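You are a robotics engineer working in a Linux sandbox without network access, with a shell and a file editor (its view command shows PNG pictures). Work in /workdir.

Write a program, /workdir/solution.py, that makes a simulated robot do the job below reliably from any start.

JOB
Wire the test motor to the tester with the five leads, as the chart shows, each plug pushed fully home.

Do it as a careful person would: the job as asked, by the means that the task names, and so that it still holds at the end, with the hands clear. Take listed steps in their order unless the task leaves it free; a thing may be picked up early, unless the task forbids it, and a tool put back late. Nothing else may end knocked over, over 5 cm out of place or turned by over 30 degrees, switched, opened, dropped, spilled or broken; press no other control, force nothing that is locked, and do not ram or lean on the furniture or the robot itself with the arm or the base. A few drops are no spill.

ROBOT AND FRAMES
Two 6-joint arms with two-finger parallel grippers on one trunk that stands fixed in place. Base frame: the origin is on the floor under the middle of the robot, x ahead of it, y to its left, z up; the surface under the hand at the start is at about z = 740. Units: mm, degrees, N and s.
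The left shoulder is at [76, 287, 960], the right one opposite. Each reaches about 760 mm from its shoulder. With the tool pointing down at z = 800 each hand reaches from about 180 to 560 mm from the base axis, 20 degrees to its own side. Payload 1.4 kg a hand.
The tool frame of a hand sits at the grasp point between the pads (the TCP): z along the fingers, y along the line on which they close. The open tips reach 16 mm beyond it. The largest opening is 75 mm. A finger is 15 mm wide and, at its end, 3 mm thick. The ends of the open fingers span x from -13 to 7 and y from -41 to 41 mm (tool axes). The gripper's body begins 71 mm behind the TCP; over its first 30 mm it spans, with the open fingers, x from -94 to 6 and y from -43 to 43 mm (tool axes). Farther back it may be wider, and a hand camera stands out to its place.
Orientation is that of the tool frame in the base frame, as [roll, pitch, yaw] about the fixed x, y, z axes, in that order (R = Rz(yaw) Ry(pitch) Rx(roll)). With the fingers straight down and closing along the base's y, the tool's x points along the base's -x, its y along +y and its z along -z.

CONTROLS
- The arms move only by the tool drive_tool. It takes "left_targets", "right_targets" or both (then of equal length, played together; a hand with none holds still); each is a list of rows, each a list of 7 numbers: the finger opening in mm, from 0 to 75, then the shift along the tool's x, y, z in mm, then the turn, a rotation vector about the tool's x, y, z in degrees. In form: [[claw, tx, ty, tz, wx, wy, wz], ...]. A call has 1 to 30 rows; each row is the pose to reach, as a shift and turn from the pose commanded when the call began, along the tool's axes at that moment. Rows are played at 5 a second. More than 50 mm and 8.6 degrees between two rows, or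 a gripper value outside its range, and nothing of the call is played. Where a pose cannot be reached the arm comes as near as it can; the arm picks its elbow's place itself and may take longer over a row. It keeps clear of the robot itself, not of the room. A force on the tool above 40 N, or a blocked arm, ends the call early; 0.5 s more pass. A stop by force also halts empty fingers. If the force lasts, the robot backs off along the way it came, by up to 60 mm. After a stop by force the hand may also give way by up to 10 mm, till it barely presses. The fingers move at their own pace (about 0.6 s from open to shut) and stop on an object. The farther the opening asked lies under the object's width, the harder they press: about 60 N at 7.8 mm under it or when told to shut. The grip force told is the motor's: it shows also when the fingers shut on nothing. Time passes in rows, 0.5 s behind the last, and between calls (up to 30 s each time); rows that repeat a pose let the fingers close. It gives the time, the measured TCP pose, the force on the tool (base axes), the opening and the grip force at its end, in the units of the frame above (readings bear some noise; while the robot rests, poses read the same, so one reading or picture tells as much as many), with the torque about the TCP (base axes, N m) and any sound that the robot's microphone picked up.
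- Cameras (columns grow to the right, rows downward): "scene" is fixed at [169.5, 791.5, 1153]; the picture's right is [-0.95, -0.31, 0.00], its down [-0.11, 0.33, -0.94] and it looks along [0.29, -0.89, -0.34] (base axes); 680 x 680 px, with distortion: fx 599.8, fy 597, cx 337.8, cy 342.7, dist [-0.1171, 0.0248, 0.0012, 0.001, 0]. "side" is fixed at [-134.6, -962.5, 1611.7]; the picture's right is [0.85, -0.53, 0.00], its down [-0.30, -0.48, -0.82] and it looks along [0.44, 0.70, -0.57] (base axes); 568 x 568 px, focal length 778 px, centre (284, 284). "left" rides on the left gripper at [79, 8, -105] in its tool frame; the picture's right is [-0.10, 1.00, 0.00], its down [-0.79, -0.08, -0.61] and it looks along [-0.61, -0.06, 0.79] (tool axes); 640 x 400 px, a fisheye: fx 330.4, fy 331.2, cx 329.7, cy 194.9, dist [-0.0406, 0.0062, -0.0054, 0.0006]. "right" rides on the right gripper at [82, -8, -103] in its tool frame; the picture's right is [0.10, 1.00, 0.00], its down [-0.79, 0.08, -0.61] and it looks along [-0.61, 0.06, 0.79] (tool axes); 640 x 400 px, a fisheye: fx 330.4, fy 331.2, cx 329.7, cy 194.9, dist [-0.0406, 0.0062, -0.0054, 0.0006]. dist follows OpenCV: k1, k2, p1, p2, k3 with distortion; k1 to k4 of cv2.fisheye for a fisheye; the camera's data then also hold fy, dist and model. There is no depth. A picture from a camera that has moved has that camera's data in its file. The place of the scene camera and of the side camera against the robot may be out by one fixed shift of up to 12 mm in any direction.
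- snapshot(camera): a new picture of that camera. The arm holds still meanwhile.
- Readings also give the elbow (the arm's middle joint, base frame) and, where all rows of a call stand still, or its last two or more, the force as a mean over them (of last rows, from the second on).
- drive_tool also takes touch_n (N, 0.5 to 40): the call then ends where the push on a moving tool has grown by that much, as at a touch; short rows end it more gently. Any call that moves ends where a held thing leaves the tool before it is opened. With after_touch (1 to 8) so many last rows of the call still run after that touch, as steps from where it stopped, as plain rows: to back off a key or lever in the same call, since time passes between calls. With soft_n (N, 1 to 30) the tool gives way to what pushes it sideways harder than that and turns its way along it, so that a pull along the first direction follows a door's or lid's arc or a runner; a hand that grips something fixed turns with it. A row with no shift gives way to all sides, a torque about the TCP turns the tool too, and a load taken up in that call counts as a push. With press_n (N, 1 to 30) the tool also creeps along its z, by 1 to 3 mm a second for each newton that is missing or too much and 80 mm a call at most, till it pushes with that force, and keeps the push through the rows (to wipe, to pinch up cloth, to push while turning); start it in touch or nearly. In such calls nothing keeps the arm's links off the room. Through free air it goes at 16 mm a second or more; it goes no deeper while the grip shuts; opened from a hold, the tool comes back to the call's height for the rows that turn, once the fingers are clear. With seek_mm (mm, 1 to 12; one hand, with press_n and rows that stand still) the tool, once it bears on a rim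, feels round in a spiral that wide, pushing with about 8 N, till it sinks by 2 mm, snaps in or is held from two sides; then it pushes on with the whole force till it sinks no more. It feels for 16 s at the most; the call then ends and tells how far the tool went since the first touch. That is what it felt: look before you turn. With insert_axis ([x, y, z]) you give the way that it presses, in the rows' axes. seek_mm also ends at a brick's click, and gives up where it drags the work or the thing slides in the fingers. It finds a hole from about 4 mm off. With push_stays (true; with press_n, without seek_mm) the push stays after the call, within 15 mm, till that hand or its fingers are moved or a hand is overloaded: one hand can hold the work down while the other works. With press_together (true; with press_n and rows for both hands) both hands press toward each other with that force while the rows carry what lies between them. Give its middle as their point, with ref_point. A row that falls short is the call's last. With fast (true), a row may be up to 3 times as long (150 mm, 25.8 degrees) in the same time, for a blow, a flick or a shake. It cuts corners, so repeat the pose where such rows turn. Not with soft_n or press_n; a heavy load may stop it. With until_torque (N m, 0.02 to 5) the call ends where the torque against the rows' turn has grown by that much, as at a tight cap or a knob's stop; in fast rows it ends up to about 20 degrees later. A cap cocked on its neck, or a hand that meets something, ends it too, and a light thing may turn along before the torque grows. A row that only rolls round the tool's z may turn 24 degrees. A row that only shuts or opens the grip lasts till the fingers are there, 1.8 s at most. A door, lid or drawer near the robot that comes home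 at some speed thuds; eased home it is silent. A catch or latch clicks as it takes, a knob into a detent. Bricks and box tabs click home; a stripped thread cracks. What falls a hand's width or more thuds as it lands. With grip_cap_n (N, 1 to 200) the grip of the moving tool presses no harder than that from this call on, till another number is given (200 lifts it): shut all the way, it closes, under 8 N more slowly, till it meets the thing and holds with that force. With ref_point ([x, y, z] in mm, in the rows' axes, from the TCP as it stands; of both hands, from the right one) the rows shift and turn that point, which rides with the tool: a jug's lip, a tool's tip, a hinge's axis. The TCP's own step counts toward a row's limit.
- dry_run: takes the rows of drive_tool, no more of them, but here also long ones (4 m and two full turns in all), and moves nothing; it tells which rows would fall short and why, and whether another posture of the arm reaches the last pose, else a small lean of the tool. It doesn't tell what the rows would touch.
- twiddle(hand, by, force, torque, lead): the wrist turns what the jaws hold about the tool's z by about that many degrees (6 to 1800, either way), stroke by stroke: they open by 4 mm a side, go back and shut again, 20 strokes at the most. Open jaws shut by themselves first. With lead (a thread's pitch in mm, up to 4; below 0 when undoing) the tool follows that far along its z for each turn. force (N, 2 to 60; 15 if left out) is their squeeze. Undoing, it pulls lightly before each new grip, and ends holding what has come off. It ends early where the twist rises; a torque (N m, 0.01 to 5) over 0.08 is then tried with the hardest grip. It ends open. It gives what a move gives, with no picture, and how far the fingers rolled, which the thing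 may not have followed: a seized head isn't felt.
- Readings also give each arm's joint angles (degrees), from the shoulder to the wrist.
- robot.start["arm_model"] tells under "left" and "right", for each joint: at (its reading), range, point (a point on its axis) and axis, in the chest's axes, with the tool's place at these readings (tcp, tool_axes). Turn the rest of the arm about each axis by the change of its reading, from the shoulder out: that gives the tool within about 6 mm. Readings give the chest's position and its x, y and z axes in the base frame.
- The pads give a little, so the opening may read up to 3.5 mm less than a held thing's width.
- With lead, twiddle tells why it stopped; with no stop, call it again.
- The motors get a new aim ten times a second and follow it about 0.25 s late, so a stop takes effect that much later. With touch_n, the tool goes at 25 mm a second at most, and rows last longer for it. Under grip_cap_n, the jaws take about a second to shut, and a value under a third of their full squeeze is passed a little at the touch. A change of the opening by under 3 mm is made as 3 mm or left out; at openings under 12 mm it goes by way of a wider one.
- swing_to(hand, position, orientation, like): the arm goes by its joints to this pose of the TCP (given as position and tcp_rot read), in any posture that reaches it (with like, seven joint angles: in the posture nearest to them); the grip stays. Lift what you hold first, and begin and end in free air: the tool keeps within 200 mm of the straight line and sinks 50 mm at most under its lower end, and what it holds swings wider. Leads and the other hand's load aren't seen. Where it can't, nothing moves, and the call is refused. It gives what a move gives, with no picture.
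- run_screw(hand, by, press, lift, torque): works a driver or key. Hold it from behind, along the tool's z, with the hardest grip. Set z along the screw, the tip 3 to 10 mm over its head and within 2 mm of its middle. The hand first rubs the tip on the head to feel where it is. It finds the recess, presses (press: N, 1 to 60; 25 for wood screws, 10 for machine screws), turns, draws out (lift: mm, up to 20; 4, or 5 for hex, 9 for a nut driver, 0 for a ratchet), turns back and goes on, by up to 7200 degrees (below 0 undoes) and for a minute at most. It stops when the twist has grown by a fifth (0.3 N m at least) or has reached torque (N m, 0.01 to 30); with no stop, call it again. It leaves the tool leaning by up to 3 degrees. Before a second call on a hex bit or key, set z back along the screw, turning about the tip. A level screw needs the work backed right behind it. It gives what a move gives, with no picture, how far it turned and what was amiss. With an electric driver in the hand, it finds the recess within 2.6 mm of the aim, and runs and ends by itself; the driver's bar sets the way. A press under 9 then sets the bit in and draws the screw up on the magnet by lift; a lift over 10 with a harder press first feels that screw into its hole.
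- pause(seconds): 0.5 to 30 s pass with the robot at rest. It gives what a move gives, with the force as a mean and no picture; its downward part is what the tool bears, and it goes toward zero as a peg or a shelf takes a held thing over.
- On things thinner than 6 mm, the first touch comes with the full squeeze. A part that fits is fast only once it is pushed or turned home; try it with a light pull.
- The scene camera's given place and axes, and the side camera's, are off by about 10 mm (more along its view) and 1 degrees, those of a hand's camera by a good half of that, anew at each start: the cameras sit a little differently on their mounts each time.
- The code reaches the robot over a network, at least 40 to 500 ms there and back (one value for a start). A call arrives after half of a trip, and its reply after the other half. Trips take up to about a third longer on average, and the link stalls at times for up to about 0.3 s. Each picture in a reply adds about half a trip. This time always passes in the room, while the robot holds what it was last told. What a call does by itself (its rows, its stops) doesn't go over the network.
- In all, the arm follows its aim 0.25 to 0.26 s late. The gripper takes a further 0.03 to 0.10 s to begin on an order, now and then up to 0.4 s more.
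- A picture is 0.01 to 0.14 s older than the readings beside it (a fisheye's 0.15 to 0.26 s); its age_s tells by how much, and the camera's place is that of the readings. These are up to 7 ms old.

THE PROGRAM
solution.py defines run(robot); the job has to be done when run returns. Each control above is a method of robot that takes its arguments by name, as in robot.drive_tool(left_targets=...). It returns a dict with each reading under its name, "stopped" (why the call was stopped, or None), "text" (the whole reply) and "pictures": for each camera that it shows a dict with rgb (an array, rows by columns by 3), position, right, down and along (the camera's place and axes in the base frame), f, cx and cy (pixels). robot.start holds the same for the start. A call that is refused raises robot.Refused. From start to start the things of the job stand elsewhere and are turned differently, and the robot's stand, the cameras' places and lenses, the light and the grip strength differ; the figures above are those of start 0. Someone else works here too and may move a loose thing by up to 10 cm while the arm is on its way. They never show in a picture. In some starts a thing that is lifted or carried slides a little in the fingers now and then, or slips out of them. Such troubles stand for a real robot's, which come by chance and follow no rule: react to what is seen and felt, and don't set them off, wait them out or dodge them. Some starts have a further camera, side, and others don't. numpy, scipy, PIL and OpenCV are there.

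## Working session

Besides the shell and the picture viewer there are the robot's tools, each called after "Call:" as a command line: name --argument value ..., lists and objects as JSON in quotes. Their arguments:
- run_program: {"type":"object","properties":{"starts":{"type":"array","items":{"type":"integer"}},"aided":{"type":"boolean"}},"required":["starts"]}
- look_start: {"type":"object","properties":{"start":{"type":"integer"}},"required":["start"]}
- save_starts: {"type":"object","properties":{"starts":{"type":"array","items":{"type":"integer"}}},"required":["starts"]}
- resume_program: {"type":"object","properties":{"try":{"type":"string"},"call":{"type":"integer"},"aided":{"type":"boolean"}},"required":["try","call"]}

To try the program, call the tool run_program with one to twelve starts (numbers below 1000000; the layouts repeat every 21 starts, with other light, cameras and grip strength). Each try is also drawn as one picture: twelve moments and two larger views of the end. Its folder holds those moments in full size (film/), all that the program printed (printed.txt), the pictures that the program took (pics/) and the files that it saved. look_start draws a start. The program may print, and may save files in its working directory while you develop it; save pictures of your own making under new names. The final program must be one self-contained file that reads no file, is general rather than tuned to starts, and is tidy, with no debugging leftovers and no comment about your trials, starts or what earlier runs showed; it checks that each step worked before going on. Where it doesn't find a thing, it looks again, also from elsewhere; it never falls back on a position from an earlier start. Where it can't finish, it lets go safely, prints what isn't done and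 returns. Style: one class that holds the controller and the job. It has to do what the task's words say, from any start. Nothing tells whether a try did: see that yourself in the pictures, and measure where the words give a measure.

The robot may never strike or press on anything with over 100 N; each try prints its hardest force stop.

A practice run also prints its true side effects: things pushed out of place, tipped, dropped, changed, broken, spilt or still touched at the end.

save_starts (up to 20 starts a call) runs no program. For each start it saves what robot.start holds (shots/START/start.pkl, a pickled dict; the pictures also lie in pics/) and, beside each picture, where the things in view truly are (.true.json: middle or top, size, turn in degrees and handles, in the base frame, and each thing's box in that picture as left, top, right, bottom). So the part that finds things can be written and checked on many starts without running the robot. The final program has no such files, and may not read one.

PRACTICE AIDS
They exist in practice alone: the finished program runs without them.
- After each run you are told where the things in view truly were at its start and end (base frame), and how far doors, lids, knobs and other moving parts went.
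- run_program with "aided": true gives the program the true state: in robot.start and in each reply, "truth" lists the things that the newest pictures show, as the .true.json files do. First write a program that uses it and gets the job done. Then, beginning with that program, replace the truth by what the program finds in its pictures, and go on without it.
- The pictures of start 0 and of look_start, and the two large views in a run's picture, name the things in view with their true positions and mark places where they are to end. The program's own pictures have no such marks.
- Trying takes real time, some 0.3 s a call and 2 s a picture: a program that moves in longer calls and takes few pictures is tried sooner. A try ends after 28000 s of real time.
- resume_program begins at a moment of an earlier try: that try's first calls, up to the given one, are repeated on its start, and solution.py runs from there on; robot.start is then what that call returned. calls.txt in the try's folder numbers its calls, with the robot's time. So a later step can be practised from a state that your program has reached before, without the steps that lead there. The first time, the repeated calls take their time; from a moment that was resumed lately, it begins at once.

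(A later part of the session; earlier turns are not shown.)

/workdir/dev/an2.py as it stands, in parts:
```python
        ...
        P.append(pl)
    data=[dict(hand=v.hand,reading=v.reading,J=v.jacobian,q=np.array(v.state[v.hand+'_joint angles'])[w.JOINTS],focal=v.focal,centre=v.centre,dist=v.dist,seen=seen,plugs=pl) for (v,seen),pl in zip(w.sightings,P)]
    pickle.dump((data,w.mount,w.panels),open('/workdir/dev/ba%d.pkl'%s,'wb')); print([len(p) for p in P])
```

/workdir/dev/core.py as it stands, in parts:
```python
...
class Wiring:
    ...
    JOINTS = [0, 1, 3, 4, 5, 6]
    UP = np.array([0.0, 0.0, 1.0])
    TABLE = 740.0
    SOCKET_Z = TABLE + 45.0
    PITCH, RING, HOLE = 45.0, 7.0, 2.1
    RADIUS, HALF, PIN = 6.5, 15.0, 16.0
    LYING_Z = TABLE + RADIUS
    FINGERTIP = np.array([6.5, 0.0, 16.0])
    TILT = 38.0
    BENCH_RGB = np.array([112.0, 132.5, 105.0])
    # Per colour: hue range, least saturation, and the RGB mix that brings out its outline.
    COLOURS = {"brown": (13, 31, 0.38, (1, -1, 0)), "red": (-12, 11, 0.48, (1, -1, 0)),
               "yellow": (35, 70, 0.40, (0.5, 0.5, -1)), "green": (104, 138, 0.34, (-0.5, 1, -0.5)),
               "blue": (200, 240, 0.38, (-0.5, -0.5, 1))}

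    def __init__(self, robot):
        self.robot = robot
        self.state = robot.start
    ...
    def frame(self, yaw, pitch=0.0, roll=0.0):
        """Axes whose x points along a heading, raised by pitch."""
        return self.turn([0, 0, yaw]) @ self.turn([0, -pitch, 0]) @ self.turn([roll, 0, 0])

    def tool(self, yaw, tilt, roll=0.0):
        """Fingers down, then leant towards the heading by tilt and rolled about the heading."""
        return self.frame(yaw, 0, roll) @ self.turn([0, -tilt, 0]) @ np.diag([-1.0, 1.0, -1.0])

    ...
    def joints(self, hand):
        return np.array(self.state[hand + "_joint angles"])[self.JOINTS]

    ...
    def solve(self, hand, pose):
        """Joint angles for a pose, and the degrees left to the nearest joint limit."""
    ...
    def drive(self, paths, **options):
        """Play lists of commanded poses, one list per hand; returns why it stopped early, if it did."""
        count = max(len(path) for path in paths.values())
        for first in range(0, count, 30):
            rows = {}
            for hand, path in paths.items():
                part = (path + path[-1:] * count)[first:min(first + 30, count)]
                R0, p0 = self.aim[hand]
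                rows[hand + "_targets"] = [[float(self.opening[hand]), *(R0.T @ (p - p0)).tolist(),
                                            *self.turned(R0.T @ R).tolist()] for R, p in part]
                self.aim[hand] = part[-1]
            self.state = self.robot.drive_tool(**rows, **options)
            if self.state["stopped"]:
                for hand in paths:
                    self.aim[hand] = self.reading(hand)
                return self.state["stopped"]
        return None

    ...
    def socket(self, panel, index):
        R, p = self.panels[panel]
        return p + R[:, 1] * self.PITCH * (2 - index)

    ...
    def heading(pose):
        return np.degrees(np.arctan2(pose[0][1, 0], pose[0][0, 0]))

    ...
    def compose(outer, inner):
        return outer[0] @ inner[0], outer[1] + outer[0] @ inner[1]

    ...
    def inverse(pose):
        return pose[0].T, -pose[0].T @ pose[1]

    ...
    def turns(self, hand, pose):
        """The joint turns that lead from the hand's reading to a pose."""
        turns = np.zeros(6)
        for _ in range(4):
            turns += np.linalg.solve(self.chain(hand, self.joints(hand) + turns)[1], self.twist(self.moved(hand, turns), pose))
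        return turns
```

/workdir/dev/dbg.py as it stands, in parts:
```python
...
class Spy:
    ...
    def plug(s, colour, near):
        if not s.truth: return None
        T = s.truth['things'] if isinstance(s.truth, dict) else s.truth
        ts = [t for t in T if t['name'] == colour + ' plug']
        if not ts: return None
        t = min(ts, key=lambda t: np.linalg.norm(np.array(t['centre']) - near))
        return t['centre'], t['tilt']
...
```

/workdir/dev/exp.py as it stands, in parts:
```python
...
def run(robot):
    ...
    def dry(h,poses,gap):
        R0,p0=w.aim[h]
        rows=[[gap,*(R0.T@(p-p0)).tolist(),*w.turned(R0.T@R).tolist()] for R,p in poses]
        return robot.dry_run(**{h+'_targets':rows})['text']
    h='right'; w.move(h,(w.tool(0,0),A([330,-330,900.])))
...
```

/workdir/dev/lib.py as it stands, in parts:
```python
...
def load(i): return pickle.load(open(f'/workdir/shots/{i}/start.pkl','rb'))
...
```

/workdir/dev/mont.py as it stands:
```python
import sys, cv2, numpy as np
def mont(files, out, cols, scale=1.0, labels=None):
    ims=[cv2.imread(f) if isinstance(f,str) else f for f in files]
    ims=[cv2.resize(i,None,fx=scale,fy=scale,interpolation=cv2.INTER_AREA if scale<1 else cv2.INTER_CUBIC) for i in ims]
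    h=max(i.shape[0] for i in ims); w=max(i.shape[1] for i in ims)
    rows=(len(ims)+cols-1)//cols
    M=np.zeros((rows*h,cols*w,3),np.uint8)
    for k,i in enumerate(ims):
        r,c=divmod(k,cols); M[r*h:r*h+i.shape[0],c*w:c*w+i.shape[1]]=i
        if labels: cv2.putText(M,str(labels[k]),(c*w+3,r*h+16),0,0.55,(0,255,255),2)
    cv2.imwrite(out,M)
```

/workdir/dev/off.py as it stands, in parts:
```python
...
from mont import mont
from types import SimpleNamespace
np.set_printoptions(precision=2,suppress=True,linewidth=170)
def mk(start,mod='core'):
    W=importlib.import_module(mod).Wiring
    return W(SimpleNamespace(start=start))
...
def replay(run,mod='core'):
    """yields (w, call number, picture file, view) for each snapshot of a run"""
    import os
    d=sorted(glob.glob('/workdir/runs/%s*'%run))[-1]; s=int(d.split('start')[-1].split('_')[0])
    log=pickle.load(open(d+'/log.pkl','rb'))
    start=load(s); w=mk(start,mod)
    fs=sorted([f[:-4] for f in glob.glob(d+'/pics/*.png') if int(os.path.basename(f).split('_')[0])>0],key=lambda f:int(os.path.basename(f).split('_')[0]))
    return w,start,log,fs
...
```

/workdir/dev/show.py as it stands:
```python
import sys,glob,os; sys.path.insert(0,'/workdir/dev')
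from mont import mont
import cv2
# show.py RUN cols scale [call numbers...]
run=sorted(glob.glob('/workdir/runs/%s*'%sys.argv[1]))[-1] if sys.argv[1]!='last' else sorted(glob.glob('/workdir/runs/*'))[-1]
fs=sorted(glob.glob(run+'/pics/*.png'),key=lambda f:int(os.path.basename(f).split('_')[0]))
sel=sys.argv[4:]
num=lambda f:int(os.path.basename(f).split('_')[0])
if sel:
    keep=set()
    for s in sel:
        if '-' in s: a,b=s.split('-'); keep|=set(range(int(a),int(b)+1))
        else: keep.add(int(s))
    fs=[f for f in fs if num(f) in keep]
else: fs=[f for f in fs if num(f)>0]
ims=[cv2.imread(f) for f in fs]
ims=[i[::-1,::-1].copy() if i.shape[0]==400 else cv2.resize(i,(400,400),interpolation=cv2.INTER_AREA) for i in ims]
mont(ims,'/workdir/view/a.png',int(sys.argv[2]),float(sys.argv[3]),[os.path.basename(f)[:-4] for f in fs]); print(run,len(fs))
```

```bash
cd /workdir && sed -n '/^def run/,$p' runs/008_start0/solution.py; sed -n '/^def run/,$p' runs/017_start0/solution.py; sed -n '/^def run/,$p' runs/016_start0/solution.py
```

```text
def run(robot):
    A=np.array
    s0=pickle.load(open('/workdir/shots/0/start.pkl','rb')); now=robot.start
    robot=Spy(robot); robot.start=s0; w=Wiring(robot)
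    for h in w.HANDS:
        v=w.view(h,s0['pictures'][h]); w.balance(v); w.calibrate_mount(v)
    w.state=now; w.aim={h:w.reading(h) for h in w.HANDS}; w.opening=dict(left=0,right=0)
    w.panels={'tester':(np.eye(3),A([531.5,87,785.])),'motor':(np.eye(3),A([531.5,-187,785.]))}
    for h,colour,panel,idx in (('left','yellow','tester',4),('right','blue','motor',0)):
        F=w.tool(0,38).T; held=(F,w.FINGERTIP+F@[9.5,0,3.6])
        S=w.socket(panel,idx)
        def target(off,dz=0): return w.compose((np.eye(3),S-[31+off,0,-dz]),w.inverse(held))
        w.move(h,target(70,60),target(30)); st(w,h)
        bias=np.zeros(6)
        for off in (20,10,10,10):
            v=w.look(h); t0=v.tool; v.tool=w.shifted(v.tool,bias)
            pl,f=w.fit_plug(v,colour,w.compose(v.tool,held),(3,1,2,3,1)); held=w.compose(w.inverse(v.tool),pl)
            seen=w.locate(v,14,held); bias=w.twist(t0,v.tool); pl=w.compose(v.tool,held)
            print('held',F.T@(held[1]-w.FINGERTIP),ang(F.T@held[0]),'%.2f'%f.mean(),'bias',bias,{k[0][0]+str(k[1]):r for k,r in seen.items()})
            print('  tip-S',pl[1]+31*pl[0][:,0]-S,ang(pl[0]),'centre+2',pl[1]+2*pl[0][:,0],robot.plug(colour,pl[1]))
            w.push(h,w.twist(v.tool,target(off))); st(w,h)
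        v=w.look(h); t0=v.tool; v.tool=w.shifted(v.tool,bias); seen=w.locate(v,6,held); pl=w.compose(v.tool,held)
        print('  tip-S',pl[1]+31*pl[0][:,0]-S,ang(pl[0]))
        w.drive({h:[w.aim[h]]*5},press_n=20,seek_mm=5,insert_axis=held[0][:,0].tolist()); st(w,h,'seek'); print(w.state['text'][-700:])
        v=w.look(h); v.tool=w.shifted(v.tool,bias); seen=w.locate(v,6,held); pl=w.compose(v.tool,held)
        print('  tip-S',pl[1]+31*pl[0][:,0]-S,ang(pl[0]),robot.plug(colour,pl[1]))
        w.aim[h]=w.reading(h); w.grip(h,30); w.push(h,[-40,0,30]); v=w.look(h); print(robot.plug(colour,pl[1]))
        w.push(h,[-100,120 if h=='left' else -120,120])
    robot.snapshot(camera='scene')
    robot.save()
def run(robot):
    robot=Spy(robot); w=Wiring(robot); robot.w=w
    for h in w.HANDS:
        v=w.view(h,robot.start['pictures'][h]); w.balance(v); w.calibrate_mount(v)
    w.opening=dict(left=0,right=0)
    w.move_both((w.tool(0,45),A([300,130,925.])),(w.tool(0,45),A([300,-190,925.])))
    vs={h:w.look(h) for h in w.HANDS}
    for h,pn in zip(w.HANDS,('tester','motor')):
        w.panels[pn]=w.find_panel(vs[h],pn)
    robot.mark('panels')
    T,M=w.panels['tester'][1],w.panels['motor'][1]
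    w.opening=dict(left=75,right=75)
    for d,yaw,tilt,roll in (([-110,0,40],0,38,0),([-70,0,20],0,38,0),([-70,0,110],0,30,0),([-150,0,170],0,15,0),([-90,0,150],0,0,0),([-120,130,60],-35,38,0),([-110,190,90],-55,25,0),
        ([-100,0,50],30,38,0),([-130,60,60],0,38,20),([-130,60,60],0,38,-20),([-170,40,50],0,45,0),([-60,60,220],0,65,0),([0,30,260],0,75,0),([-200,130,255],0,4,0),([-120,200,255],-20,-10,0)):
        d=A(d,float)
        w.move_both((w.tool(yaw,tilt,roll),T+d),(w.tool(-yaw,tilt,-roll),M+d*[1,-1,1]))
        if w.state['stopped']: print(w.state['stopped'])
        for h in w.HANDS: w.look(h)
    robot.save()
def run(robot):
    robot=Spy(robot); w,x=robot.restore('012_start0',36); h='left'; colour='yellow'
    held,bias,sg,learn=x['held'],x['bias'],x['sg'],x['learn']; S=w.socket('tester',4)+[0,0,1]
    def target(d,pitch=2.5,yaw=0):
        R=w.frame(yaw,pitch); return w.compose((R,S+d-31*R[:,0]),w.inverse(held))
    def see():
        v=w.look(h); t0=v.tool; v.tool=w.shifted(v.tool,bias); w.locate(v,8,held)
        pl=w.compose(v.tool,held); return v,pl[1]+31*pl[0][:,0]-S
    def est():
        pl=w.compose(w.shifted(w.reading(h),bias),held); return pl[1]+31*pl[0][:,0]-S
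    for dy,dz in ((0,0),(1.5,0),(2.2,0),(3,0),(-1.5,0),(-2.2,0),(-3,0),(0,1.5),(0,2.2),(0,3),(0,-1.5),(0,-2.2),(0,-3),(0,4),(0,-4)):
        d=A([-2,dy,dz])
        w.push(h,[-22,0,0],step=5)
        goal=w.shifted(target(d),-bias+learn); g=w.turns(h,goal)
        fw=g-w.turns(h,w.shifted(goal,A([-15,0,0,0,0,0.]))); sg=np.sign(fw); run=sg*np.maximum(np.abs(fw),1.)
        path=[w.moved(h,g-run-sg*FRIC)]*3+[w.moved(h,g-run*(1-i/5)+sg*FRIC) for i in range(1,6)]
        w.drive({h:path+path[-1:]}); out=[est()]
        for depth,force in ((2,0),(4,2),(5,3.5)):
            goal=w.shifted(target(A([depth,dy,dz])),-bias+learn); g=w.turns(h,goal)
            P,J=w.chain(h,w.joints(h)+g); tip=w.compose(P,held); tip=tip[1]+31*tip[0][:,0]
            tau=np.degrees(J[:3]).T@[force,0,0]+J[3:].T@np.cross(tip-P[1],[force,0,0])
            end=w.moved(h,g+sg*FRIC+tau/K)
            w.drive({h:w.line(w.aim[h],end,4)+[end]}); out.append(est())
        print(dy,dz,*out,see()[1])
        end=w.reading(h); w.drive({h:w.line(w.aim[h],end,8)+[end]})
    robot.save()
```

```bash
cd /workdir && python3 -c "
import pickle,numpy as np
L=pickle.load(open('dev/layouts.pkl','rb')); P=pickle.load(open('dev/panels.pkl','rb'))
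print(type(L),L[0]); print(P)
"; python3 dev/show.py 017_start0 3 0.7 13 14 45 46 52 53
```

```text
<class 'dict'> (None, [('brown', array([426., 261., 746.]), np.float64(87.87890360333854)), ('brown', array([ 421., -287.,  746.]), np.float64(-90.0)), ('blue', array([283.,  81., 747.]), np.float64(113.74949449286676)), ('blue', array([ 429., -448.,  746.]), np.float64(-77.47119229084849)), ('green', array([472., 234., 746.]), np.float64(92.12109639666146)), ('green', array([ 488., -314.,  746.]), np.float64(-87.87890360333854)), ('red', array([316., 330., 746.]), np.float64(92.12109639666146)), ('red', array([ 322., -215.,  746.]), np.float64(-85.76360520094116)), ('yellow', array([409., 346., 746.]), np.float64(85.76360520094116)), ('yellow', array([ 456., -189.,  747.]), np.float64(-61.55707137563666))])
{0: (532, 85), 1: (532, 35), 2: (432, -15), 3: (482, 35), 4: (482, 85), 5: (432, 35), 6: (532, -15), 7: (532, 185), 8: (532, 135), 9: (532, 85), 10: (482, 35), 11: (432, -15), 12: (532, -15), 13: (532, 85), 14: (532, 35), 15: (482, 85), 16: (532, 35), 17: (482, 185), 18: (532, 35), 19: (482, 185), 20: (582, 135)}
/workdir/runs/017_start0 6
```

View /workdir/view/a.png

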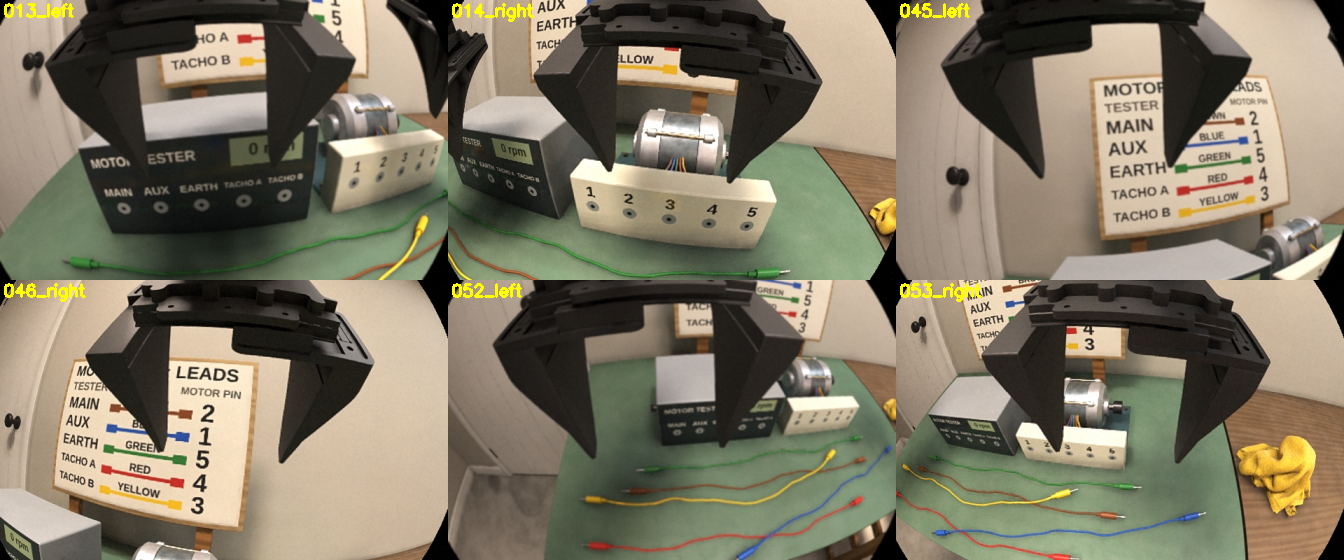

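```bash
cd /workdir && python3 -c "
import pickle,numpy as np
L=pickle.load(open('dev/layouts.pkl','rb')); P=pickle.load(open('dev/panels.pkl','rb'))
for k in range(21):
    print(k,P[k], ' '.join('%s(%d,%d,%d)'%(e[0][:2] if e[0]!='blue' else 'bu',e[1][0]-P[k][0],e[1][1],e[2]) for e in L[k][1] if e))
"; cat shots/0/pics/000_side.true.json | head -c 2500
```

```text
0 (532, 85) br(-106,261,87) br(-111,-287,-90) bu(-249,81,113) bu(-103,-448,-77) gr(-60,234,92) gr(-44,-314,-87) re(-216,330,92) re(-210,-215,-85) ye(-123,346,85) ye(-76,-189,-61)
1 (532, 35) br(-70,275,85) br(-124,-269,-105) bu(-229,186,87) bu(-246,-361,-92) gr(-46,137,94) gr(-4,-410,-85) re(-106,180,92) re(-95,-365,-90) ye(-159,109,92) ye(-142,-439,-87)
2 (432, -15) br(-80,242,96) br(-29,-304,-85) bu(-253,103,92) bu(-227,-445,-87) gr(-79,92,92) gr(-57,-456,-87) re(-174,199,90) re(-231,-338,-113) ye(-144,107,85) ye(-186,-435,-94)
3 (482, 35) br(-95,19,92) br(-51,-526,-83) bu(-201,192,81) bu(-279,-350,-98) gr(-137,160,96) gr(-102,-387,-92) re(-262,104,85) re(-299,-443,-94) ye(-203,41,98) ye(-124,-502,-81)
4 (482, 85) br(-50,110,87) br(-53,-438,-90) bu(-233,343,90) bu(-239,-205,-92) gr(-65,191,87) gr(-90,-356,-94) re(-216,227,90) re(-204,-321,-90) ye(-158,215,92) ye(-141,-332,-87)
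5 (432, 35) br(-125,252,92) br(-129,-282,-96) bu(-247,184,90) bu(-253,-364,-92) gr(-37,118,85) gr(-90,-421,-90) re(-186,125,90) re(-179,-423,-87) ye(-179,210,87) ye(-62,-310,-81)
6 (532, -15) br(-9,103,87) br(-45,-441,-92) bu(-235,278,90) bu(-244,-270,-92) gr(5,279,79) gr(-97,-259,-100) re(-203,174,90) re(-203,-374,-90) ye(-153,313,102) ye(-43,-222,-81)
7 (532, 185) br(-149,379,92) br(-117,-168,-85) bu(-217,186,90) bu(-225,-362,-92) gr(-62,225,100) gr(-27,-315,-87) re(-228,404,96) re(-182,-142,-85) ye(-23,322,90) ye(-44,-216,-85)
8 (532, 135) br(-202,381,100) br(-117,-162,-81) bu(-183,165,90) bu(-155,-382,-87) gr(-48,347,92) gr(-26,-201,-87) re(-133,374,87) re(-186,-156,-81) ye(-167,260,94) ye(-154,-288,-87)
9 (532, 85) br(-73,341,83) br(-117,-204,-90) bu(-240,314,90) bu(-248,-234,-92) gr(-63,240,92) gr(-46,-306,-85) re(-196,137,102) re(-74,-397,-77) ye(-126,359,98) ye(-47,-183,-83)
10 (482, 35) br(-42,302,90) br(-51,-230,-90) bu(-250,148,90) bu(-238,-400,-90) gr(-48,177,83) gr(-93,-366,-94) re(-130,280,85) re(-182,-265,-96) ye(-93,230,100) ye(-28,-308,-79)
11 (432, -15) br(-33,173,87) br(-52,-375,-92) bu(-224,78,90) bu(-239,-469,-92) gr(-73,26,87) gr(-4,-507,-85) re(-179,149,90) re(-181,-399,-90) ye(-84,111,87) ye(-95,-436,-92)
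12 (532, -15) br(-135,187,92) br(-108,-361,-85) bu(-222,138,87) bu(-249,-409,-94) gr(-78,45,83) gr(-6,-490,-81) re(-41,25,87) re(-94,-521,-94) ye(-131,58,87) ye(-143,-489,-90)
13 (532, 85) br(-42,211,90) br(-38,-334,-92) bu(-253,201,92) bu(-248,-347,-90) gr(15,299,74) gr(-60,-230,-72) re(-224,121,118) re(-145,-404,-81) ye(-203,282,96) ye(-142,-257,-87)
14 (532, 35) br(-118,206,98) br(-10,-330,-81) bu(-250,105,92) bu(-230,-442,-87) gr(-33,76,90) gr(-41,-472,-92) re(-246,293,96) re(-180,-251,-83) ye(-164,130,90) ye(-159,-418,-90)
15 (482, 85) br(-123,183,94) br(-114,-365,-90) bu(-232,194,90) bu(-221,-354,-87) gr(11,307,77) gr(-36,-238,-94) re(-51,347,77) re(-186,-184,-102) ye(-216,335,98) ye(-124,-187,-81)
16 (532, 35) br(-21,215,87) br(-13,-332,-85) bu(-216,68,94) bu(-188,-479,-87) gr(-86,111,96) gr(-32,-435,-85) re(-255,244,90) re(-251,-304,-90) ye(-133,114,87) ye(-143,-434,-92)
17 (482, 185) br(-112,400,87) br(-128,-147,-92) bu(-248,267,90) bu(-241,-281,-90) gr(-41,405,87) gr(-46,-143,-90) re(-68,325,85) re(-93,-222,-92) ye(-138,254,83) ye(-204,-289,-96)
18 (532, 35) br(-114,238,92) br(-106,-310,-92) bu(-220,253,90) bu(-234,-294,-92) gr(-55,254,94) gr(-13,-292,-85) re(-146,297,87) re(-169,-250,-92) ye(-132,105,87) ye(-95,-441,-85)
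19 (482, 185) br(-146,403,92) br(-107,-141,-85) bu(-64,145,36) bu(-222,-363,-98) gr(-32,188,92) gr(-17,-360,-87) re(-78,353,77) re(-210,-173,-94) ye(-124,285,96) ye(-160,-262,-94)
20 (582, 135) br(-87,144,90) br(-87,-404,-92) bu(-286,232,90) bu(-287,-316,-90) gr(-121,208,87) gr(-98,-335,-74) re(-229,236,90) re(-234,-312,-90) ye(-220,113,98) ye(-137,-428,-77)
{"time_s": 0.0, "things": [{"name": "brown lead", "centre": [423.0, -13.0, 742.0], "corners": [[425.0, 234.0, 746.0], [421.0, -260.0, 746.0], [421.0, -260.0, 746.0], [425.0, 234.0, 746.0]], "top_z": 746.0, "box": [198, 270, 338, 417]}, {"name": "brown plug", "centre": [426.0, 261.0, 746.0], "size": [13.0, 13.0, 58.0], "yaw": -20.0, "tilt": 90, "foot_top_z": [740.0, 753.0], "box": [186, 257, 201, 272]}, {"name": "brown plug", "centre": [421.0, -287.0, 746.0], "size": [13.0, 13.0, 58.0], "yaw": -18.0, "tilt": 90, "foot_top_z": [740.0, 753.0], "box": [336, 415, 360, 441]}, {"name": "blue lead", "centre": [363.0, -181.0, 743.0], "corners": [[294.0, 56.0, 747.0], [423.0, -421.0, 746.0], [423.0, -421.0, 746.0], [294.0, 56.0, 747.0]], "top_z": 747.0, "box": [178, 337, 404, 484]}, {"name": "blue plug", "centre": [283.0, 81.0, 747.0], "size": [13.0, 13.0, 58.0], "yaw": -167.0, "tilt": 89, "foot_top_z": [739.0, 755.0], "box": [157, 327, 180, 339]}, {"name": "blue plug", "centre": [429.0, -448.0, 746.0], "size": [13.0, 13.0, 58.0], "yaw": 7.0, "tilt": 90, "foot_top_z": [740.0, 753.0], "box": [402, 482, 438, 507]}, {"name": "green lead", "centre": [480.0, -40.0, 742.0], "corners": [[473.0, 207.0, 746.0], [487.0, -287.0, 746.0], [487.0, -287.0, 746.0], [473.0, 207.0, 746.0]], "top_z": 746.0, "box": [226, 269, 381, 411]}, {"name": "green plug", "centre": [472.0, 234.0, 746.0], "size": [13.0, 13.0, 58.0], "yaw": -4.0, "tilt": 90, "foot_top_z":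 [740.0, 753.0], "box": [212, 256, 228, 271]}, {"name": "green plug", "centre": [488.0, -314.0, 746.0], "size": [13.0, 13.0, 58.0], "yaw": -166.0, "tilt": 90, "foot_top_z": [740.0, 753.0], "box": [380, 410, 406, 434]}, {"name": "red lead", "centre": [315.0, 57.0, 742.0], "corners": [[317.0, 303.0, 746.0], [320.0, -188.0, 746.0], [320.0, -188.0, 746.0], [317.0, 303.0, 746.0]], "top_z": 746.0, "box": [158, 299, 259, 413]}, {"name": "red plug", "centre": [316.0, 330.0, 746.0], "size": [13.0, 13.0, 58.0], "yaw": -149.0, "tilt": 90, "foot_top_z": [740.0, 753.0]}, {"name": "red plug", "centre": [322.0, -215.0, 746.0], "size": [13.0, 13.0, 58.0], "yaw": 2.0, "tilt": 90, "foot_top_z": [740.0, 753.0], "box": [258, 412, 282, 435]}, {"name": "yellow lead", "centre": [402.0, 74.0, 743.0], "corners": [[407.0, 319.0, 746.0], [443.0, -165.0, 747.0], [443.0, -165.0, 747.0], [407.0, 319.0, 746.0]], "top_z": 747.0, "box": [172, 253, 315, 379]}, {"name": "yellow plug", "centre": [409.0, 346.0, 746.0], "size": [13.0, 13.0, 58.0], "yaw": -158.0, "tilt":
```

```bash
cd /workdir && cat > dev/an6.py <<'E'
from off import *
for run in ('017_start0','017_start2','017_start13'):
    w,start,log,fs=replay(run)
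    rows={h:[] for h in w.HANDS}
    prev=w.state
    for e in log:
        n,name,k,r,aim=e
        if name!='drive_tool': continue
        w.state=r
        for h in w.HANDS:
            if h+'_targets' in k and not r['stopped']:
                R0,p0=aim[h]
                # aim was deep-copied after being updated
                c=w.turns(h,aim[h]); d=w.joints(h)-np.array(prev[h+'_joint angles'])[w.JOINTS]
                rows[h].append((c,d))
        prev=r
    for h in w.HANDS:
        c=np.array([a for a,b in rows[h]]); d=np.array([b for a,b in rows[h]])
        print(run,h)
        for s in (1,-1):
            print('  ',s,' '.join('%5.2f±%.2f'%(np.median(c[(s*d[:,j]>3),j]),1.48*np.median(np.abs(c[(s*d[:,j]>3),j]-np.median(c[(s*d[:,j]>3),j])))) for j in range(6)))
E
cd dev && python3 an6.py
```

```text
017_start0 left
   1 -0.37±0.18  1.31±0.89 -1.08±0.40  1.85±1.08 -0.12±0.37 -0.05±0.34
   -1 -0.41±0.18 -0.21±0.60 -2.10±1.59  1.08±0.75 -0.75±0.30 -0.55±0.33
017_start0 right
   1  0.15±0.17  0.72±0.30  0.39±0.31  0.82±0.46  0.27±0.19  0.29±0.20
   -1 -0.29±0.09 -0.61±0.52 -0.79±0.58 -0.40±0.52 -0.42±0.11 -0.40±0.24
017_start2 left
   1 -3.83±1.91 11.58±3.40 -2.94±0.46 -5.02±1.25  0.46±1.59 -2.13±4.48
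   -1 -1.45±2.95 10.45±4.63 -5.17±1.82 -8.92±5.49 -1.50±0.99 -4.75±1.66
017_start2 right
   1  6.52±8.83  2.51±6.82 -0.40±1.44 -2.30±1.09  5.62±8.01  0.18±0.96
   -1  2.87±4.68  4.52±4.53 -2.06±2.13 -4.20±2.89  0.18±1.30  2.44±3.11
017_start13 left
   1 -0.96±0.64  3.68±2.47 -2.96±0.36  4.15±2.91 -1.49±0.34 -0.01±0.59
   -1 -0.94±0.81  1.22±1.44 -5.02±4.80  3.10±1.16 -0.87±0.59 -0.37±0.25
017_start13 right
   1  0.29±0.15  0.72±0.28  0.39±0.26  0.83±0.51  0.52±0.28  0.38±0.38
   -1 -0.29±0.13 -0.46±0.30 -0.80±0.33 -0.51±0.42 -0.35±0.29 -0.43±0.08
```

```bash
cd /workdir/dev && cat > an7.py <<'E'
from off import *
seen=set()
for run in ('017_start0','017_start2'):
    w,start,log,fs=replay(run)
    for e in log:
        n,name,k,r,aim=e
        if name!='drive_tool': continue
        w.state=r
        t=r['text']
        extra=[l for l in t.split('\n') if not any(l.startswith(x) for x in ('left_','right_','chest','time_s'))]
        print(run,n,[np.round(w.turns(h,aim[h]),1).tolist() for h in w.HANDS][0], [k for k in r if k not in start], ' | '.join(extra)[:420] if n in (1,8,18,22,44) or 'short' in t else '')
    break
E
python3 an7.py
```

```text
017_start0 1 [0.3, -0.2, 0.6, -1.0, 0.5, -0.4] ["left joints allow a turn about the tool's z of", "right joints allow a turn about the tool's z of", 'truth'] left joints allow a turn about the tool's z of: [170.0, -80.0] | right joints allow a turn about the tool's z of: [90.0, -160.0]
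017_start0 4 [-0.3, 0.1, 0.1, -0.3, -0.5, -0.5] ["left joints allow a turn about the tool's z of", "right joints allow a turn about the tool's z of", 'truth'] 
017_start0 7 [-0.4, 0.3, -0.2, -0.5, -0.5, -0.5] ["left joints allow a turn about the tool's z of", "right joints allow a turn about the tool's z of", 'truth'] 
017_start0 10 [-0.2, -1.1, -0.5, 0.8, -0.4, 0.0] ["left joints allow a turn about the tool's z of", "right joints allow a turn about the tool's z of", 'truth'] 
017_start0 13 [0.0, -1.1, -0.3, 0.4, -0.7, 0.3] ["left joints allow a turn about the tool's z of", "right joints allow a turn about the tool's z of", 'truth'] 
017_start0 16 [-0.5, 3.3, -5.5, 4.9, -1.0, -0.9] ['left hand out of reach, approached as far as the arm can', "left joints allow a turn about the tool's z of", "right joints allow a turn about the tool's z of", 'truth'] left hand out of reach, approached as far as the arm can: row 3 (row 3: joint 4 at its end (1 is at the shoulder); short by 3.0 mm and 1.0 degrees) | left joints allow a turn about the tool's z of: [10.0, -90.0] | right joints allow a turn about the tool's z of: [100.0, -140.0]
017_start0 19 [-0.2, 0.2, -1.6, 1.3, -0.9, -0.4] ["left joints allow a turn about the tool's z of", "right joints allow a turn about the tool's z of", 'truth'] 
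017_start0 22 [-0.3, 1.5, -2.1, 2.2, -0.4, -0.8] ["left joints allow a turn about the tool's z of", "right joints allow a turn about the tool's z of", 'truth'] left joints allow a turn about the tool's z of: [70.0, -170.0] | right joints allow a turn about the tool's z of: [190.0, -40.0]
017_start0 25 [-0.5, 1.2, -2.1, 1.9, -0.1, -0.2] ["left joints allow a turn about the tool's z of", "right joints allow a turn about the tool's z of", 'truth'] 
017_start0 28 [-0.7, -0.5, -1.0, 1.0, -0.3, -0.9] ["left joints allow a turn about the tool's z of", "right joints allow a turn about the tool's z of", 'truth'] 
017_start0 31 [-0.4, -0.1, -1.1, 1.2, -0.9, 0.6] ["left joints allow a turn about the tool's z of", "right joints allow a turn about the tool's z of", 'truth'] 
017_start0 34 [-0.4, 0.8, -1.3, 1.8, -0.4, 0.1] ["left joints allow a turn about the tool's z of", "right joints allow a turn about the tool's z of", 'truth'] 
017_start0 37 [-0.5, 0.4, -2.6, 1.6, -0.9, -0.3] ["left joints allow a turn about the tool's z of", "right joints allow a turn about the tool's z of", 'truth'] 
017_start0 40 [-0.5, 1.4, -2.7, 1.8, -0.2, -0.1] ["left joints allow a turn about the tool's z of", "right joints allow a turn about the tool's z of", 'truth'] 
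017_start0 43 [-0.7, 2.1, -2.7, 1.9, -0.8, -1.1] ['right hand out of reach, approached as far as the arm can', "left joints allow a turn about the tool's z of", "right joints allow a turn about the tool's z of", 'truth'] right hand out of reach, approached as far as the arm can: row 11 (row 11: joint 4 at its end (1 is at the shoulder); short by 13.0 mm and 4.0 degrees) | left joints allow a turn about the tool's z of: [150.0, -100.0] | right joints allow a turn about the tool's z of: [120.0, -120.0]
017_start0 46 [-10.1, 34.9, -50.1, 28.7, 0.3, -27.6] ['left hand out of reach, approached as far as the arm can', 'right hand out of reach, approached as far as the arm can', "left joints allow a turn about the tool's z of", "right joints allow a turn about the tool's z of", 'truth'] left hand out of reach, approached as far as the arm can: row 1 (row 1: joint 4 at its end (1 is at the shoulder); short by 13.0 mm and 3.0 degrees) | right hand out of reach, approached as far as the arm can: row 1 (row 1: joint 4 at its end (1 is at the shoulder); short by 25.0 mm and 6.0 degrees) | left joints allow a turn about the tool's z of: [140.0, -100.0] | right joints allow a turn about the tool's z of: [1
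```

```bash
cd /workdir
cat > dev/p_plan.py <<'E'

    # ------------------------------------------------------------------ planning

    def hull(self, gap):
        """Points on the hand, in tool axes, and the room that each of them needs."""
        edges = [((6.5, 3, 16), (-4.5, 3, 16), -2), ((-4.5, 3, 16), (-13, 3, 6), -1), ((6.5, 6, -2), (6.5, 8, -13), 0),
                 ((-20, 4, -2), (-42, 8, -27), 0), ((-42, 8, -27), (-70, 16, -46), 0), ((6.5, 12, -24), (6.5, 25, -55), 3),
                 ((6.5, 25, -55), (-70, 20, -58), 0)]
        edges = [(np.add(a, [0, gap / 2, 0]), np.add(b, [0, gap / 2, 0]), room) for a, b, room in edges]
        edges += [((6, 43, -71), (-80, 43, -71), 6), ((-94, 43, -71), (-94, 0, -71), 0), ((6, 43, -101), (-94, 43, -101), 6),
                  ((6, 43, -71), (6, 0, -71), 6), ((-44, 0, -120), (-44, 0, -220), 42), ((20, 8, -108), (55, 8, -108), 14),
                  ((79, 8, -105), (79, 0, -105), 22)]
        rows = np.vstack([np.linspace([*a, room], [*b, room], int(np.linalg.norm(np.subtract(a, b)) / 14) + 2)
                          for a, b, room in edges])
        rows = np.vstack([rows, rows * [1, -1, 1, 1]])
        return rows[:, :3], rows[:, 3]

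    def obstacles(self):
        """Boxes that the hands keep out of, as (pose, low corner, high corner)."""
        boxes = [((np.eye(3), np.zeros(3)), (-300, -600, 0), (181, 600, 857))]
        for panel, pose in self.panels.items():
            boxes += [(pose, low, high) for low, high in self.BOXES[panel]]
        return boxes + [((self.panels[panel][0], self.socket(panel, index)), (-48, -8, -45), (0, 8, 8))
                        for panel, index in self.filled]

    def clearance(self, poses, gap, held=None):
        """For each tool pose, the room left beyond what the hand and a held plug need."""
        points, room = self.hull(gap)
        if held:
            points = np.vstack([points, held[1] + np.outer([-15, 0, 15, 27], held[0][:, 0])])
            room = np.r_[room, 7, 7, 7, 6]
        world = np.array([points @ R.T + p for R, p in poses])
        distance = np.where(room > 10, world[..., 2] - self.TABLE, np.inf)
        for (R, p), low, high in self.obstacles():
            local = (world - p) @ R
            beyond = np.maximum(low - local, local - high)
            distance = np.minimum(distance, np.linalg.norm(np.maximum(beyond, 0), axis=-1) + np.minimum(beyond.max(axis=-1), 0))
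        return (distance - room).min(axis=1)

    def grasp_pose(self, plug, grasp):
        """Tool pose that has a lying plug between the pads and the fingertips on the bench."""
        R = self.tool(self.heading(plug) + grasp.swivel, grasp.tilt, grasp.roll)
        lowest = min(R[2] @ [x, y, 16] for x in (6.5, -4.5) for y in (9.5, -9.5))
        pad = np.array([1, grasp.slide, (lowest + self.RADIUS - R[2, 0] - R[2, 1] * grasp.slide) / R[2, 2]])
        return R, plug[1] + grasp.along * plug[0][:, 0] - R @ pad

    def grasp_gap(self, grasp):
        skew = np.radians(abs((grasp.swivel + 90) % 180 - 90))
        return 2 * self.RADIUS / np.cos(skew) + 13 * np.tan(skew) + 10

    def grasps(self, plug, direct):
        """Ways to take a plug, best first; a direct one holds it ready for its socket."""
        if direct:
            choices = itertools.product((0, 12, -12, 24, -24), [self.TILT], (0, 10, -10), [0], [-7.4])
        else:
            choices = itertools.product([flip + skew for flip in (0, 180) for skew in (0, 25, -25, 50, -50)],
                                        (self.TILT, 15, -10, -30), (0, 12, -12, 24, -24), (0, 5, -5), [0])
        options = [SimpleNamespace(swivel=s, tilt=t, roll=r, slide=d, along=a) for s, t, r, d, a in choices]
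        for grasp in options:
            grasp.gap = self.grasp_gap(grasp)
            pose = self.grasp_pose(plug, grasp)
            grasp.room = self.clearance([pose, self.raised(pose, self.HOVER)], grasp.gap).min()
            grasp.cost = (0.6 * (grasp.gap - 23) + 0.5 * abs(grasp.roll) + abs(grasp.slide) + 0.05 * abs(grasp.tilt - 15)
                          + 1.5 * max(0, 8 - grasp.room))
        return sorted((grasp for grasp in options if grasp.room > 0), key=lambda grasp: grasp.cost)

    def raised(self, pose, height):
        return pose[0], pose[1] + height * self.UP

    def margin(self, hand, *poses):
        """Degrees left to the nearest joint limit over some true poses."""
        least = 90.0
        for pose in poses:
            least = min(least, self.solve(hand, pose)[1])
            if least < 0:
                break
        return least

    def ready(self):
        """A plug's pose in the tool frame after a direct grasp."""
        F = self.tool(0, self.TILT).T
        return F, self.FINGERTIP + F @ [9.3, 0, 6.0]

    def at_socket(self, key, held, offset, pitch=0.0, yaw=0.0):
        """Tool pose that puts a held plug's tip at an offset from a socket's mouth."""
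        R = self.panels[key[0]][0]
        axes = R @ self.frame(yaw, pitch)
        tip = self.socket(*key) + R @ np.asarray(offset, float)
        return self.compose((axes, tip - (self.HALF + self.PIN) * axes[:, 0]), self.inverse(held))

    def direct_plan(self, plug, key):
        """The hand and grasp that can take a plug straight to a socket, or None."""
        plans = []
        for hand in self.HANDS:
            spare = self.margin(hand, *(self.at_socket(key, self.ready(), (depth, 0, 0)) for depth in (25, -25)))
            for grasp in self.grasps(plug, True) if spare > 14 else []:
                pose = self.grasp_pose(plug, grasp)
                margin = self.margin(hand, pose, self.raised(pose, self.HOVER))
                if margin > 4:
                    plans.append((grasp.cost + 0.5 * max(0, 30 - spare) + 0.5 * max(0, 10 - margin), hand, grasp))
                    break
        return min(plans, key=lambda plan: plan[0]) if plans else None

    def shift_plan(self, plug, key, others):
        """The hand, grasp and free spot for laying a plug where it can be taken directly, or None."""
        spots = []
        front = min(pose[1][0] for pose in self.panels.values())
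        inward = -np.sign(plug[1][1] - np.mean([pose[1][1] for pose in self.panels.values()]))
        for x, dy, turn in itertools.product(np.arange(front - 90, 250, -20), (0, 30, -30, 60, -60, 100), (0, 30, 60)):
            yaw = self.heading(plug) * (1 - turn / max(abs(self.heading(plug)), turn + 1))
            spot = self.frame(yaw), np.array([x, plug[1][1] + inward * dy, self.LYING_Z])
            if all(np.linalg.norm(spot[1] - other[1]) > 50 for other in others):
                axis = spot[1][:2] + np.outer([-15, 0, 15], spot[0][:2, 0])
                crowded = np.linalg.norm(self.clutter[:, None] - axis, axis=2).min(initial=30)
                spots.append((0.1 * np.linalg.norm(spot[1] - plug[1]) + 0.1 * turn + max(0, 22 - crowded), spot))
        takes = ((hand, grasp) for grasp in self.grasps(plug, False) for hand in self.HANDS
                 if self.margin(hand, *(self.raised(self.grasp_pose(plug, grasp), h) for h in (0, self.HOVER))) > 6)
        good = (spot for _, spot in sorted(spots, key=lambda spot: spot[0])
                if (self.direct_plan(spot, key) or [99])[0] < 9)
        good = list(itertools.islice(good, 4))
        for hand, grasp in itertools.islice(takes, 12):
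            for spot in good:
                pose = self.grasp_pose(spot, grasp)
                if self.clearance([pose], grasp.gap)[0] > 5 and self.margin(hand, pose, self.raised(pose, self.HOVER)) > 3:
                    return hand, grasp, spot
        return None
E
python3 - <<'E'
import re
s=open('/workdir/dev/core.py').read()
s=s.replace('from types import SimpleNamespace','import itertools\nfrom types import SimpleNamespace')
s=s.replace('    TILT = 38.0\n','''    TILT, HOVER = 38.0, 30.0
    # The bulk behind each row of sockets, as boxes from the middle socket.
    BOXES = {"tester": [((0, -125, -45), (200, 125, 75))],
             "motor": [((0, -115, -45), (200, 115, 40)), ((35, -90, -45), (200, 110, 95))]}
''')
open('/workdir/dev/core.py','w').write(s)
E
cat > dev/build.sh <<'E'
#!/bin/bash
cd /workdir/dev
cat core.py $(ls p_chart.py p_plan.py p_job.py 2>/dev/null) > full.py
cat full.py dbg.py ${1:-exp.py} > ../solution.py
E
chmod +x dev/build.sh; dev/build.sh
cat > dev/t_plan.py <<'E'
from off import *
import time
L=pickle.load(open('layouts.pkl','rb')); P=pickle.load(open('panels.pkl','rb'))
chart={'brown':(0,1),'blue':(1,0),'green':(2,4),'red':(3,3),'yellow':(4,2)}
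for k in map(int,sys.argv[1:]):
    w=mk(load(k),'full'); w.clutter=np.zeros((0,2))
    w.panels={'tester':(np.eye(3),np.array([P[k][0],P[k][1],785.])),'motor':(np.eye(3),np.array([P[k][0],P[k][1]-273,785.]))}
    pl=[(c,(w.frame(h),np.array([p[0],p[1],746.5]))) for c,p,h in L[k][1]]
    out=[]; t=time.time()
    for c,p in pl:
        key=('tester',chart[c][0]) if p[0][1,0]>0 else ('motor',chart[c][1])
        d=w.direct_plan(p,key)
        if d: out.append('%s%s%d/%d'%('' if (d[1]=='left')==(key[0]=='tester') else 'x',d[1][0],d[2].swivel,d[2].roll))
        else:
            s=w.shift_plan(p,key,[q for _,q in pl if q is not p])
            out.append('[%s %d,%d: '%(c,p[1][0]-P[k][0],p[1][1])+('%s sw%d t%d r%d s%d ->%d,%d,%d]'%(s[0][0],s[1].swivel,s[1].tilt,s[1].roll,s[1].slide,s[2][1][0]-P[k][0],s[2][1][1],w.heading(s[2])) if s else 'NONE]'))
    print(k,P[k],'%.0fs'%(time.time()-t),*out)
E
cd dev && (python3 t_plan.py $(seq 0 10) > /tmp/a & python3 t_plan.py $(seq 11 20) > /tmp/b; wait; cat /tmp/a /tmp/b)
```

```text
0 (532, 85) 4s l0/0 r0/0 [blue -249,81: r sw0 t15 r0 s0 ->-230,81,53] r0/0 l-12/0 r24/0 l0/0 r12/0 l0/0 r0/0
1 (532, 35) 1s l0/0 r24/0 xr0/0 r0/0 xr-12/-10 [green -4,-410: r sw0 t-10 r0 s0 ->-90,-440,-85] xr0/0 r0/0 xr0/0 r0/0
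2 (432, -15) 2s xr0/0 r12/10 [blue -253,103: NONE] [blue -227,-445: r sw0 t15 r-24 s0 ->-150,-475,-87] xr0/0 r0/0 xr0/0 [red -231,-338: r sw155 t-30 r0 s0 ->-170,-368,-113] xr0/0 r0/0
3 (482, 35) 1s xr0/0 r0/0 xr0/0 [blue -279,-350: r sw0 t15 r-24 s0 ->-230,-350,-98] xr0/0 r0/0 xr12/10 [red -299,-443: NONE] xr0/0 r0/0
4 (482, 85) 1s l-24/-10 r0/0 l0/0 xl0/0 xr0/0 r0/0 xr0/0 r0/0 xr0/0 r0/0
5 (432, 35) 2s xr0/0 r12/0 [blue -247,184: NONE] [blue -253,-364: NONE] xr-12/-10 r0/0 xr0/0 r0/0 xr0/0 r0/0
6 (532, -15) 1s [brown -9,103: l sw230 t38 r0 s0 ->-90,103,87] r24/0 xr0/0 r12/0 l0/0 r12/0 xr0/0 r0/0 l-12/0 r12/0
7 (532, 185) 1s l0/0 xl0/0 l-24/0 r0/0 l-24/0 r12/0 l0/0 r24/0 [yellow -23,322: l sw0 t-30 r0 s0 ->-90,322,90] r24/0
8 (532, 135) 1s l0/0 xl0/0 l-24/0 r0/0 l-12/0 r24/10 l0/0 r24/0 xr0/0 r0/0
9 (532, 85) 0s l0/0 r12/0 l0/0 xl0/0 l-12/0 r12/0 xr0/0 r0/0 l0/0 r12/0
10 (482, 35) 0s l0/0 r12/0 xr0/10 r0/0 xr0/-10 r0/0 l0/0 r24/0 xr0/0 r12/10
11 (432, -15) 1s xr-12/-10 r12/0 xr24/10 [blue -239,-469: r sw0 t15 r-24 s-5 ->-170,-469,-92] xr0/0 r12/0 xr0/0 r0/0 xr0/0 r0/0
12 (532, -15) 0s xr0/0 r0/0 xr0/0 r0/0 xr0/0 r12/10 xr-12/-10 r0/0 xr0/0 r0/0
13 (532, 85) 1s l-12/-10 r12/10 l-24/10 r0/0 l-24/-10 r0/0 xr0/0 r0/0 xr-12/0 r0/0
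14 (532, 35) 1s l-24/0 [brown -10,-330: r sw0 t38 r24 s5 ->-90,-330,-81] xr0/0 r0/0 xr-12/-10 r12/0 xr0/0 r0/0 xr0/0 r0/0
15 (482, 85) 2s l-24/0 r0/0 xr0/0 r0/0 l-24/-10 r24/10 l0/0 [red -186,-184: l sw0 t15 r0 s0 ->-190,-184,-72] l-12/0 r12/0
16 (532, 35) 1s l-24/-10 [brown -13,-332: r sw0 t15 r24 s5 ->-90,-332,-85] xr0/0 r0/0 xr0/0 r24/0 xr0/0 r12/0 xr0/0 r0/0
17 (482, 185) 1s l0/0 xl0/0 [blue -248,267: l sw0 t15 r0 s5 ->-230,297,90] xl0/0 l-12/0 r24/0 l0/0 xl0/0 xr0/0 xl0/0
18 (532, 35) 1s l-12/0 r0/0 xr0/0 r12/0 l-12/0 [green -13,-292: r sw0 t15 r24 s5 ->-90,-262,-85] l0/0 r12/0 xr0/0 r0/0
19 (482, 185) 1s l0/0 xl0/0 l0/0 r0/0 l-12/-10 r12/0 l0/0 xl0/0 l-12/0 xl0/0
20 (582, 135) 0s l-12/0 r0/0 l-24/0 r0/0 l-12/0 r0/0 l-12/0 r0/0 xr0/0 r0/0
```

```bash
cd /workdir/dev && sed -i 's/(-300, -600, 0), (181, 600, 857)/(-300, -600, 782), (181, 600, 857)/' p_plan.py && ./build.sh && python3 t_plan.py 2 3 5 11 17
```

```text
2 (432, -15) 2s xr0/0 r12/10 [blue -253,103: NONE] [blue -227,-445: r sw0 t15 r-24 s0 ->-150,-475,-87] xr0/0 r0/0 xr0/0 [red -231,-338: r sw155 t-30 r0 s0 ->-170,-368,-113] xr0/0 r0/0
3 (482, 35) 1s xr0/0 r0/0 xr0/0 [blue -279,-350: r sw0 t15 r-24 s0 ->-230,-350,-98] xr0/0 r0/0 xr12/10 [red -299,-443: NONE] xr0/0 r0/0
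5 (432, 35) 2s xr0/0 r12/0 [blue -247,184: NONE] [blue -253,-364: NONE] xr-12/-10 r0/0 xr0/0 r0/0 xr0/0 r0/0
11 (432, -15) 1s xr-12/-10 r12/0 xr24/10 [blue -239,-469: r sw0 t15 r-24 s-5 ->-170,-469,-92] xr0/0 r12/0 xr0/0 r0/0 xr0/0 r0/0
17 (482, 185) 1s l0/0 xl0/0 [blue -248,267: l sw0 t15 r0 s5 ->-230,297,90] xl0/0 l-12/0 r24/0 l0/0 xl0/0 xr0/0 xl0/0
```

```bash
cd /workdir/dev && cat > t2.py <<'E'
from off import *
w=mk(load(2),'full'); w.clutter=np.zeros((0,2))
w.panels={'tester':(np.eye(3),np.array([432,-15,785.])),'motor':(np.eye(3),np.array([432,-288,785.]))}
for p in ((w.frame(92),np.array([179,103,746.5])),(w.frame(-92),np.array([179,-364,746.5])),(w.frame(-94),np.array([183,-443,746.5]))):
    print(p[1])
    s=np.sign(w.heading(p))
    for sw in (50,65):
      for t in (-15,-30,-40):
        line=[]
        for r in (-24,-12,0,12,24):
            g=SimpleNamespace(swivel=-s*sw,tilt=t,roll=r,slide=0,along=0); g.gap=w.grasp_gap(g); pose=w.grasp_pose(p,g)
            line.append('r%d:%4.0f %4.0f %4.0f'%(r,w.clearance([pose,w.raised(pose,30)],g.gap).min(),w.margin('left',pose,w.raised(pose,30)),w.margin('right',pose,w.raised(pose,30))))
        print(sw,t,'gap %.0f'%g.gap,' | '.join(line))
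E
python3 t2.py
```

```text
[179.  103.  746.5]
50 -15 gap 46 r-24: -40    9  -90 | r-12: -35   19  -90 | r0: -28   30    8 | r12: -20   38   19 | r24: -16   35   26
50 -30 gap 46 r-24: -29   18  -90 | r-12: -23   27  -90 | r0: -19   36  -90 | r12: -16   46  -90 | r24: -12   34  -90
50 -40 gap 46 r-24: -19   26  -90 | r-12: -17   33  -90 | r0: -14   40  -90 | r12: -14   44  -90 | r24:  -9   33  -90
65 -15 gap 69 r-24: -31   17  -90 | r-12: -27   27   -2 | r0: -23   37   15 | r12: -18   44   29 | r24: -16   31   40
65 -30 gap 69 r-24: -16   30  -90 | r-12: -16   37  -90 | r0: -14   45  -90 | r12: -16   39    0 | r24: -12   27   12
65 -40 gap 69 r-24: -10   39  -90 | r-12: -10   45  -90 | r0: -11   44  -90 | r12: -13   34  -90 | r24: -12   24  -90
[ 179.  -364.   746.5]
50 -15 gap 46 r-24: -16  -90   40 | r-12: -20  -90   35 | r0: -28  -90   32 | r12: -35  -90   32 | r24: -40  -90   34
50 -30 gap 46 r-24: -12  -90   32 | r-12: -16  -90   36 | r0: -19  -90   39 | r12: -23  -90   39 | r24: -29  -90   36
50 -40 gap 46 r-24:  -9  -90   24 | r-12: -14  -90   28 | r0: -14  -90   30 | r12: -17  -90   30 | r24: -19  -90   28
65 -15 gap 69 r-24: -16  -90   37 | r-12: -18  -90   34 | r0: -23  -90   33 | r12: -27  -90   34 | r24: -31  -90   38
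65 -30 gap 69 r-24: -12  -90   34 | r-12: -16  -90   37 | r0: -14  -90   38 | r12: -16  -90   37 | r24: -16  -90   33
65 -40 gap 69 r-24: -12  -90   26 | r-12: -13  -90   28 | r0: -11  -90   30 | r12: -10  -90   28 | r24: -10  -90   25
[ 183.  -443.   746.5]
50 -15 gap 46 r-24: -12  -90   43 | r-12: -16  -90   45 | r0: -26  -90   46 | r12: -33  -90   44 | r24: -40  -90   39
50 -30 gap 46 r-24:  -8  -90   27 | r-12: -13  -90   30 | r0: -16  -90   31 | r12: -21  -90   29 | r24: -27  -90   25
50 -40 gap 46 r-24:  -7  -90   17 | r-12: -11  -90   20 | r0: -12  -90   21 | r12: -15  -90   19 | r24: -18  -90   16
65 -15 gap 69 r-24: -13  -90   44 | r-12: -17  -90   43 | r0: -20  -90   45 | r12: -25  -90   42 | r24: -30  -90   36
65 -30 gap 69 r-24: -10  -90   32 | r-12: -13  -90   33 | r0: -12  -90   32 | r12: -14  -90   28 | r24: -15  -90   23
65 -40 gap 69 r-24: -12  -90   22 | r-12: -10  -90   23 | r0:  -9  -90   22 | r12:  -9  -90   19 | r24:  -9  -90   15
```

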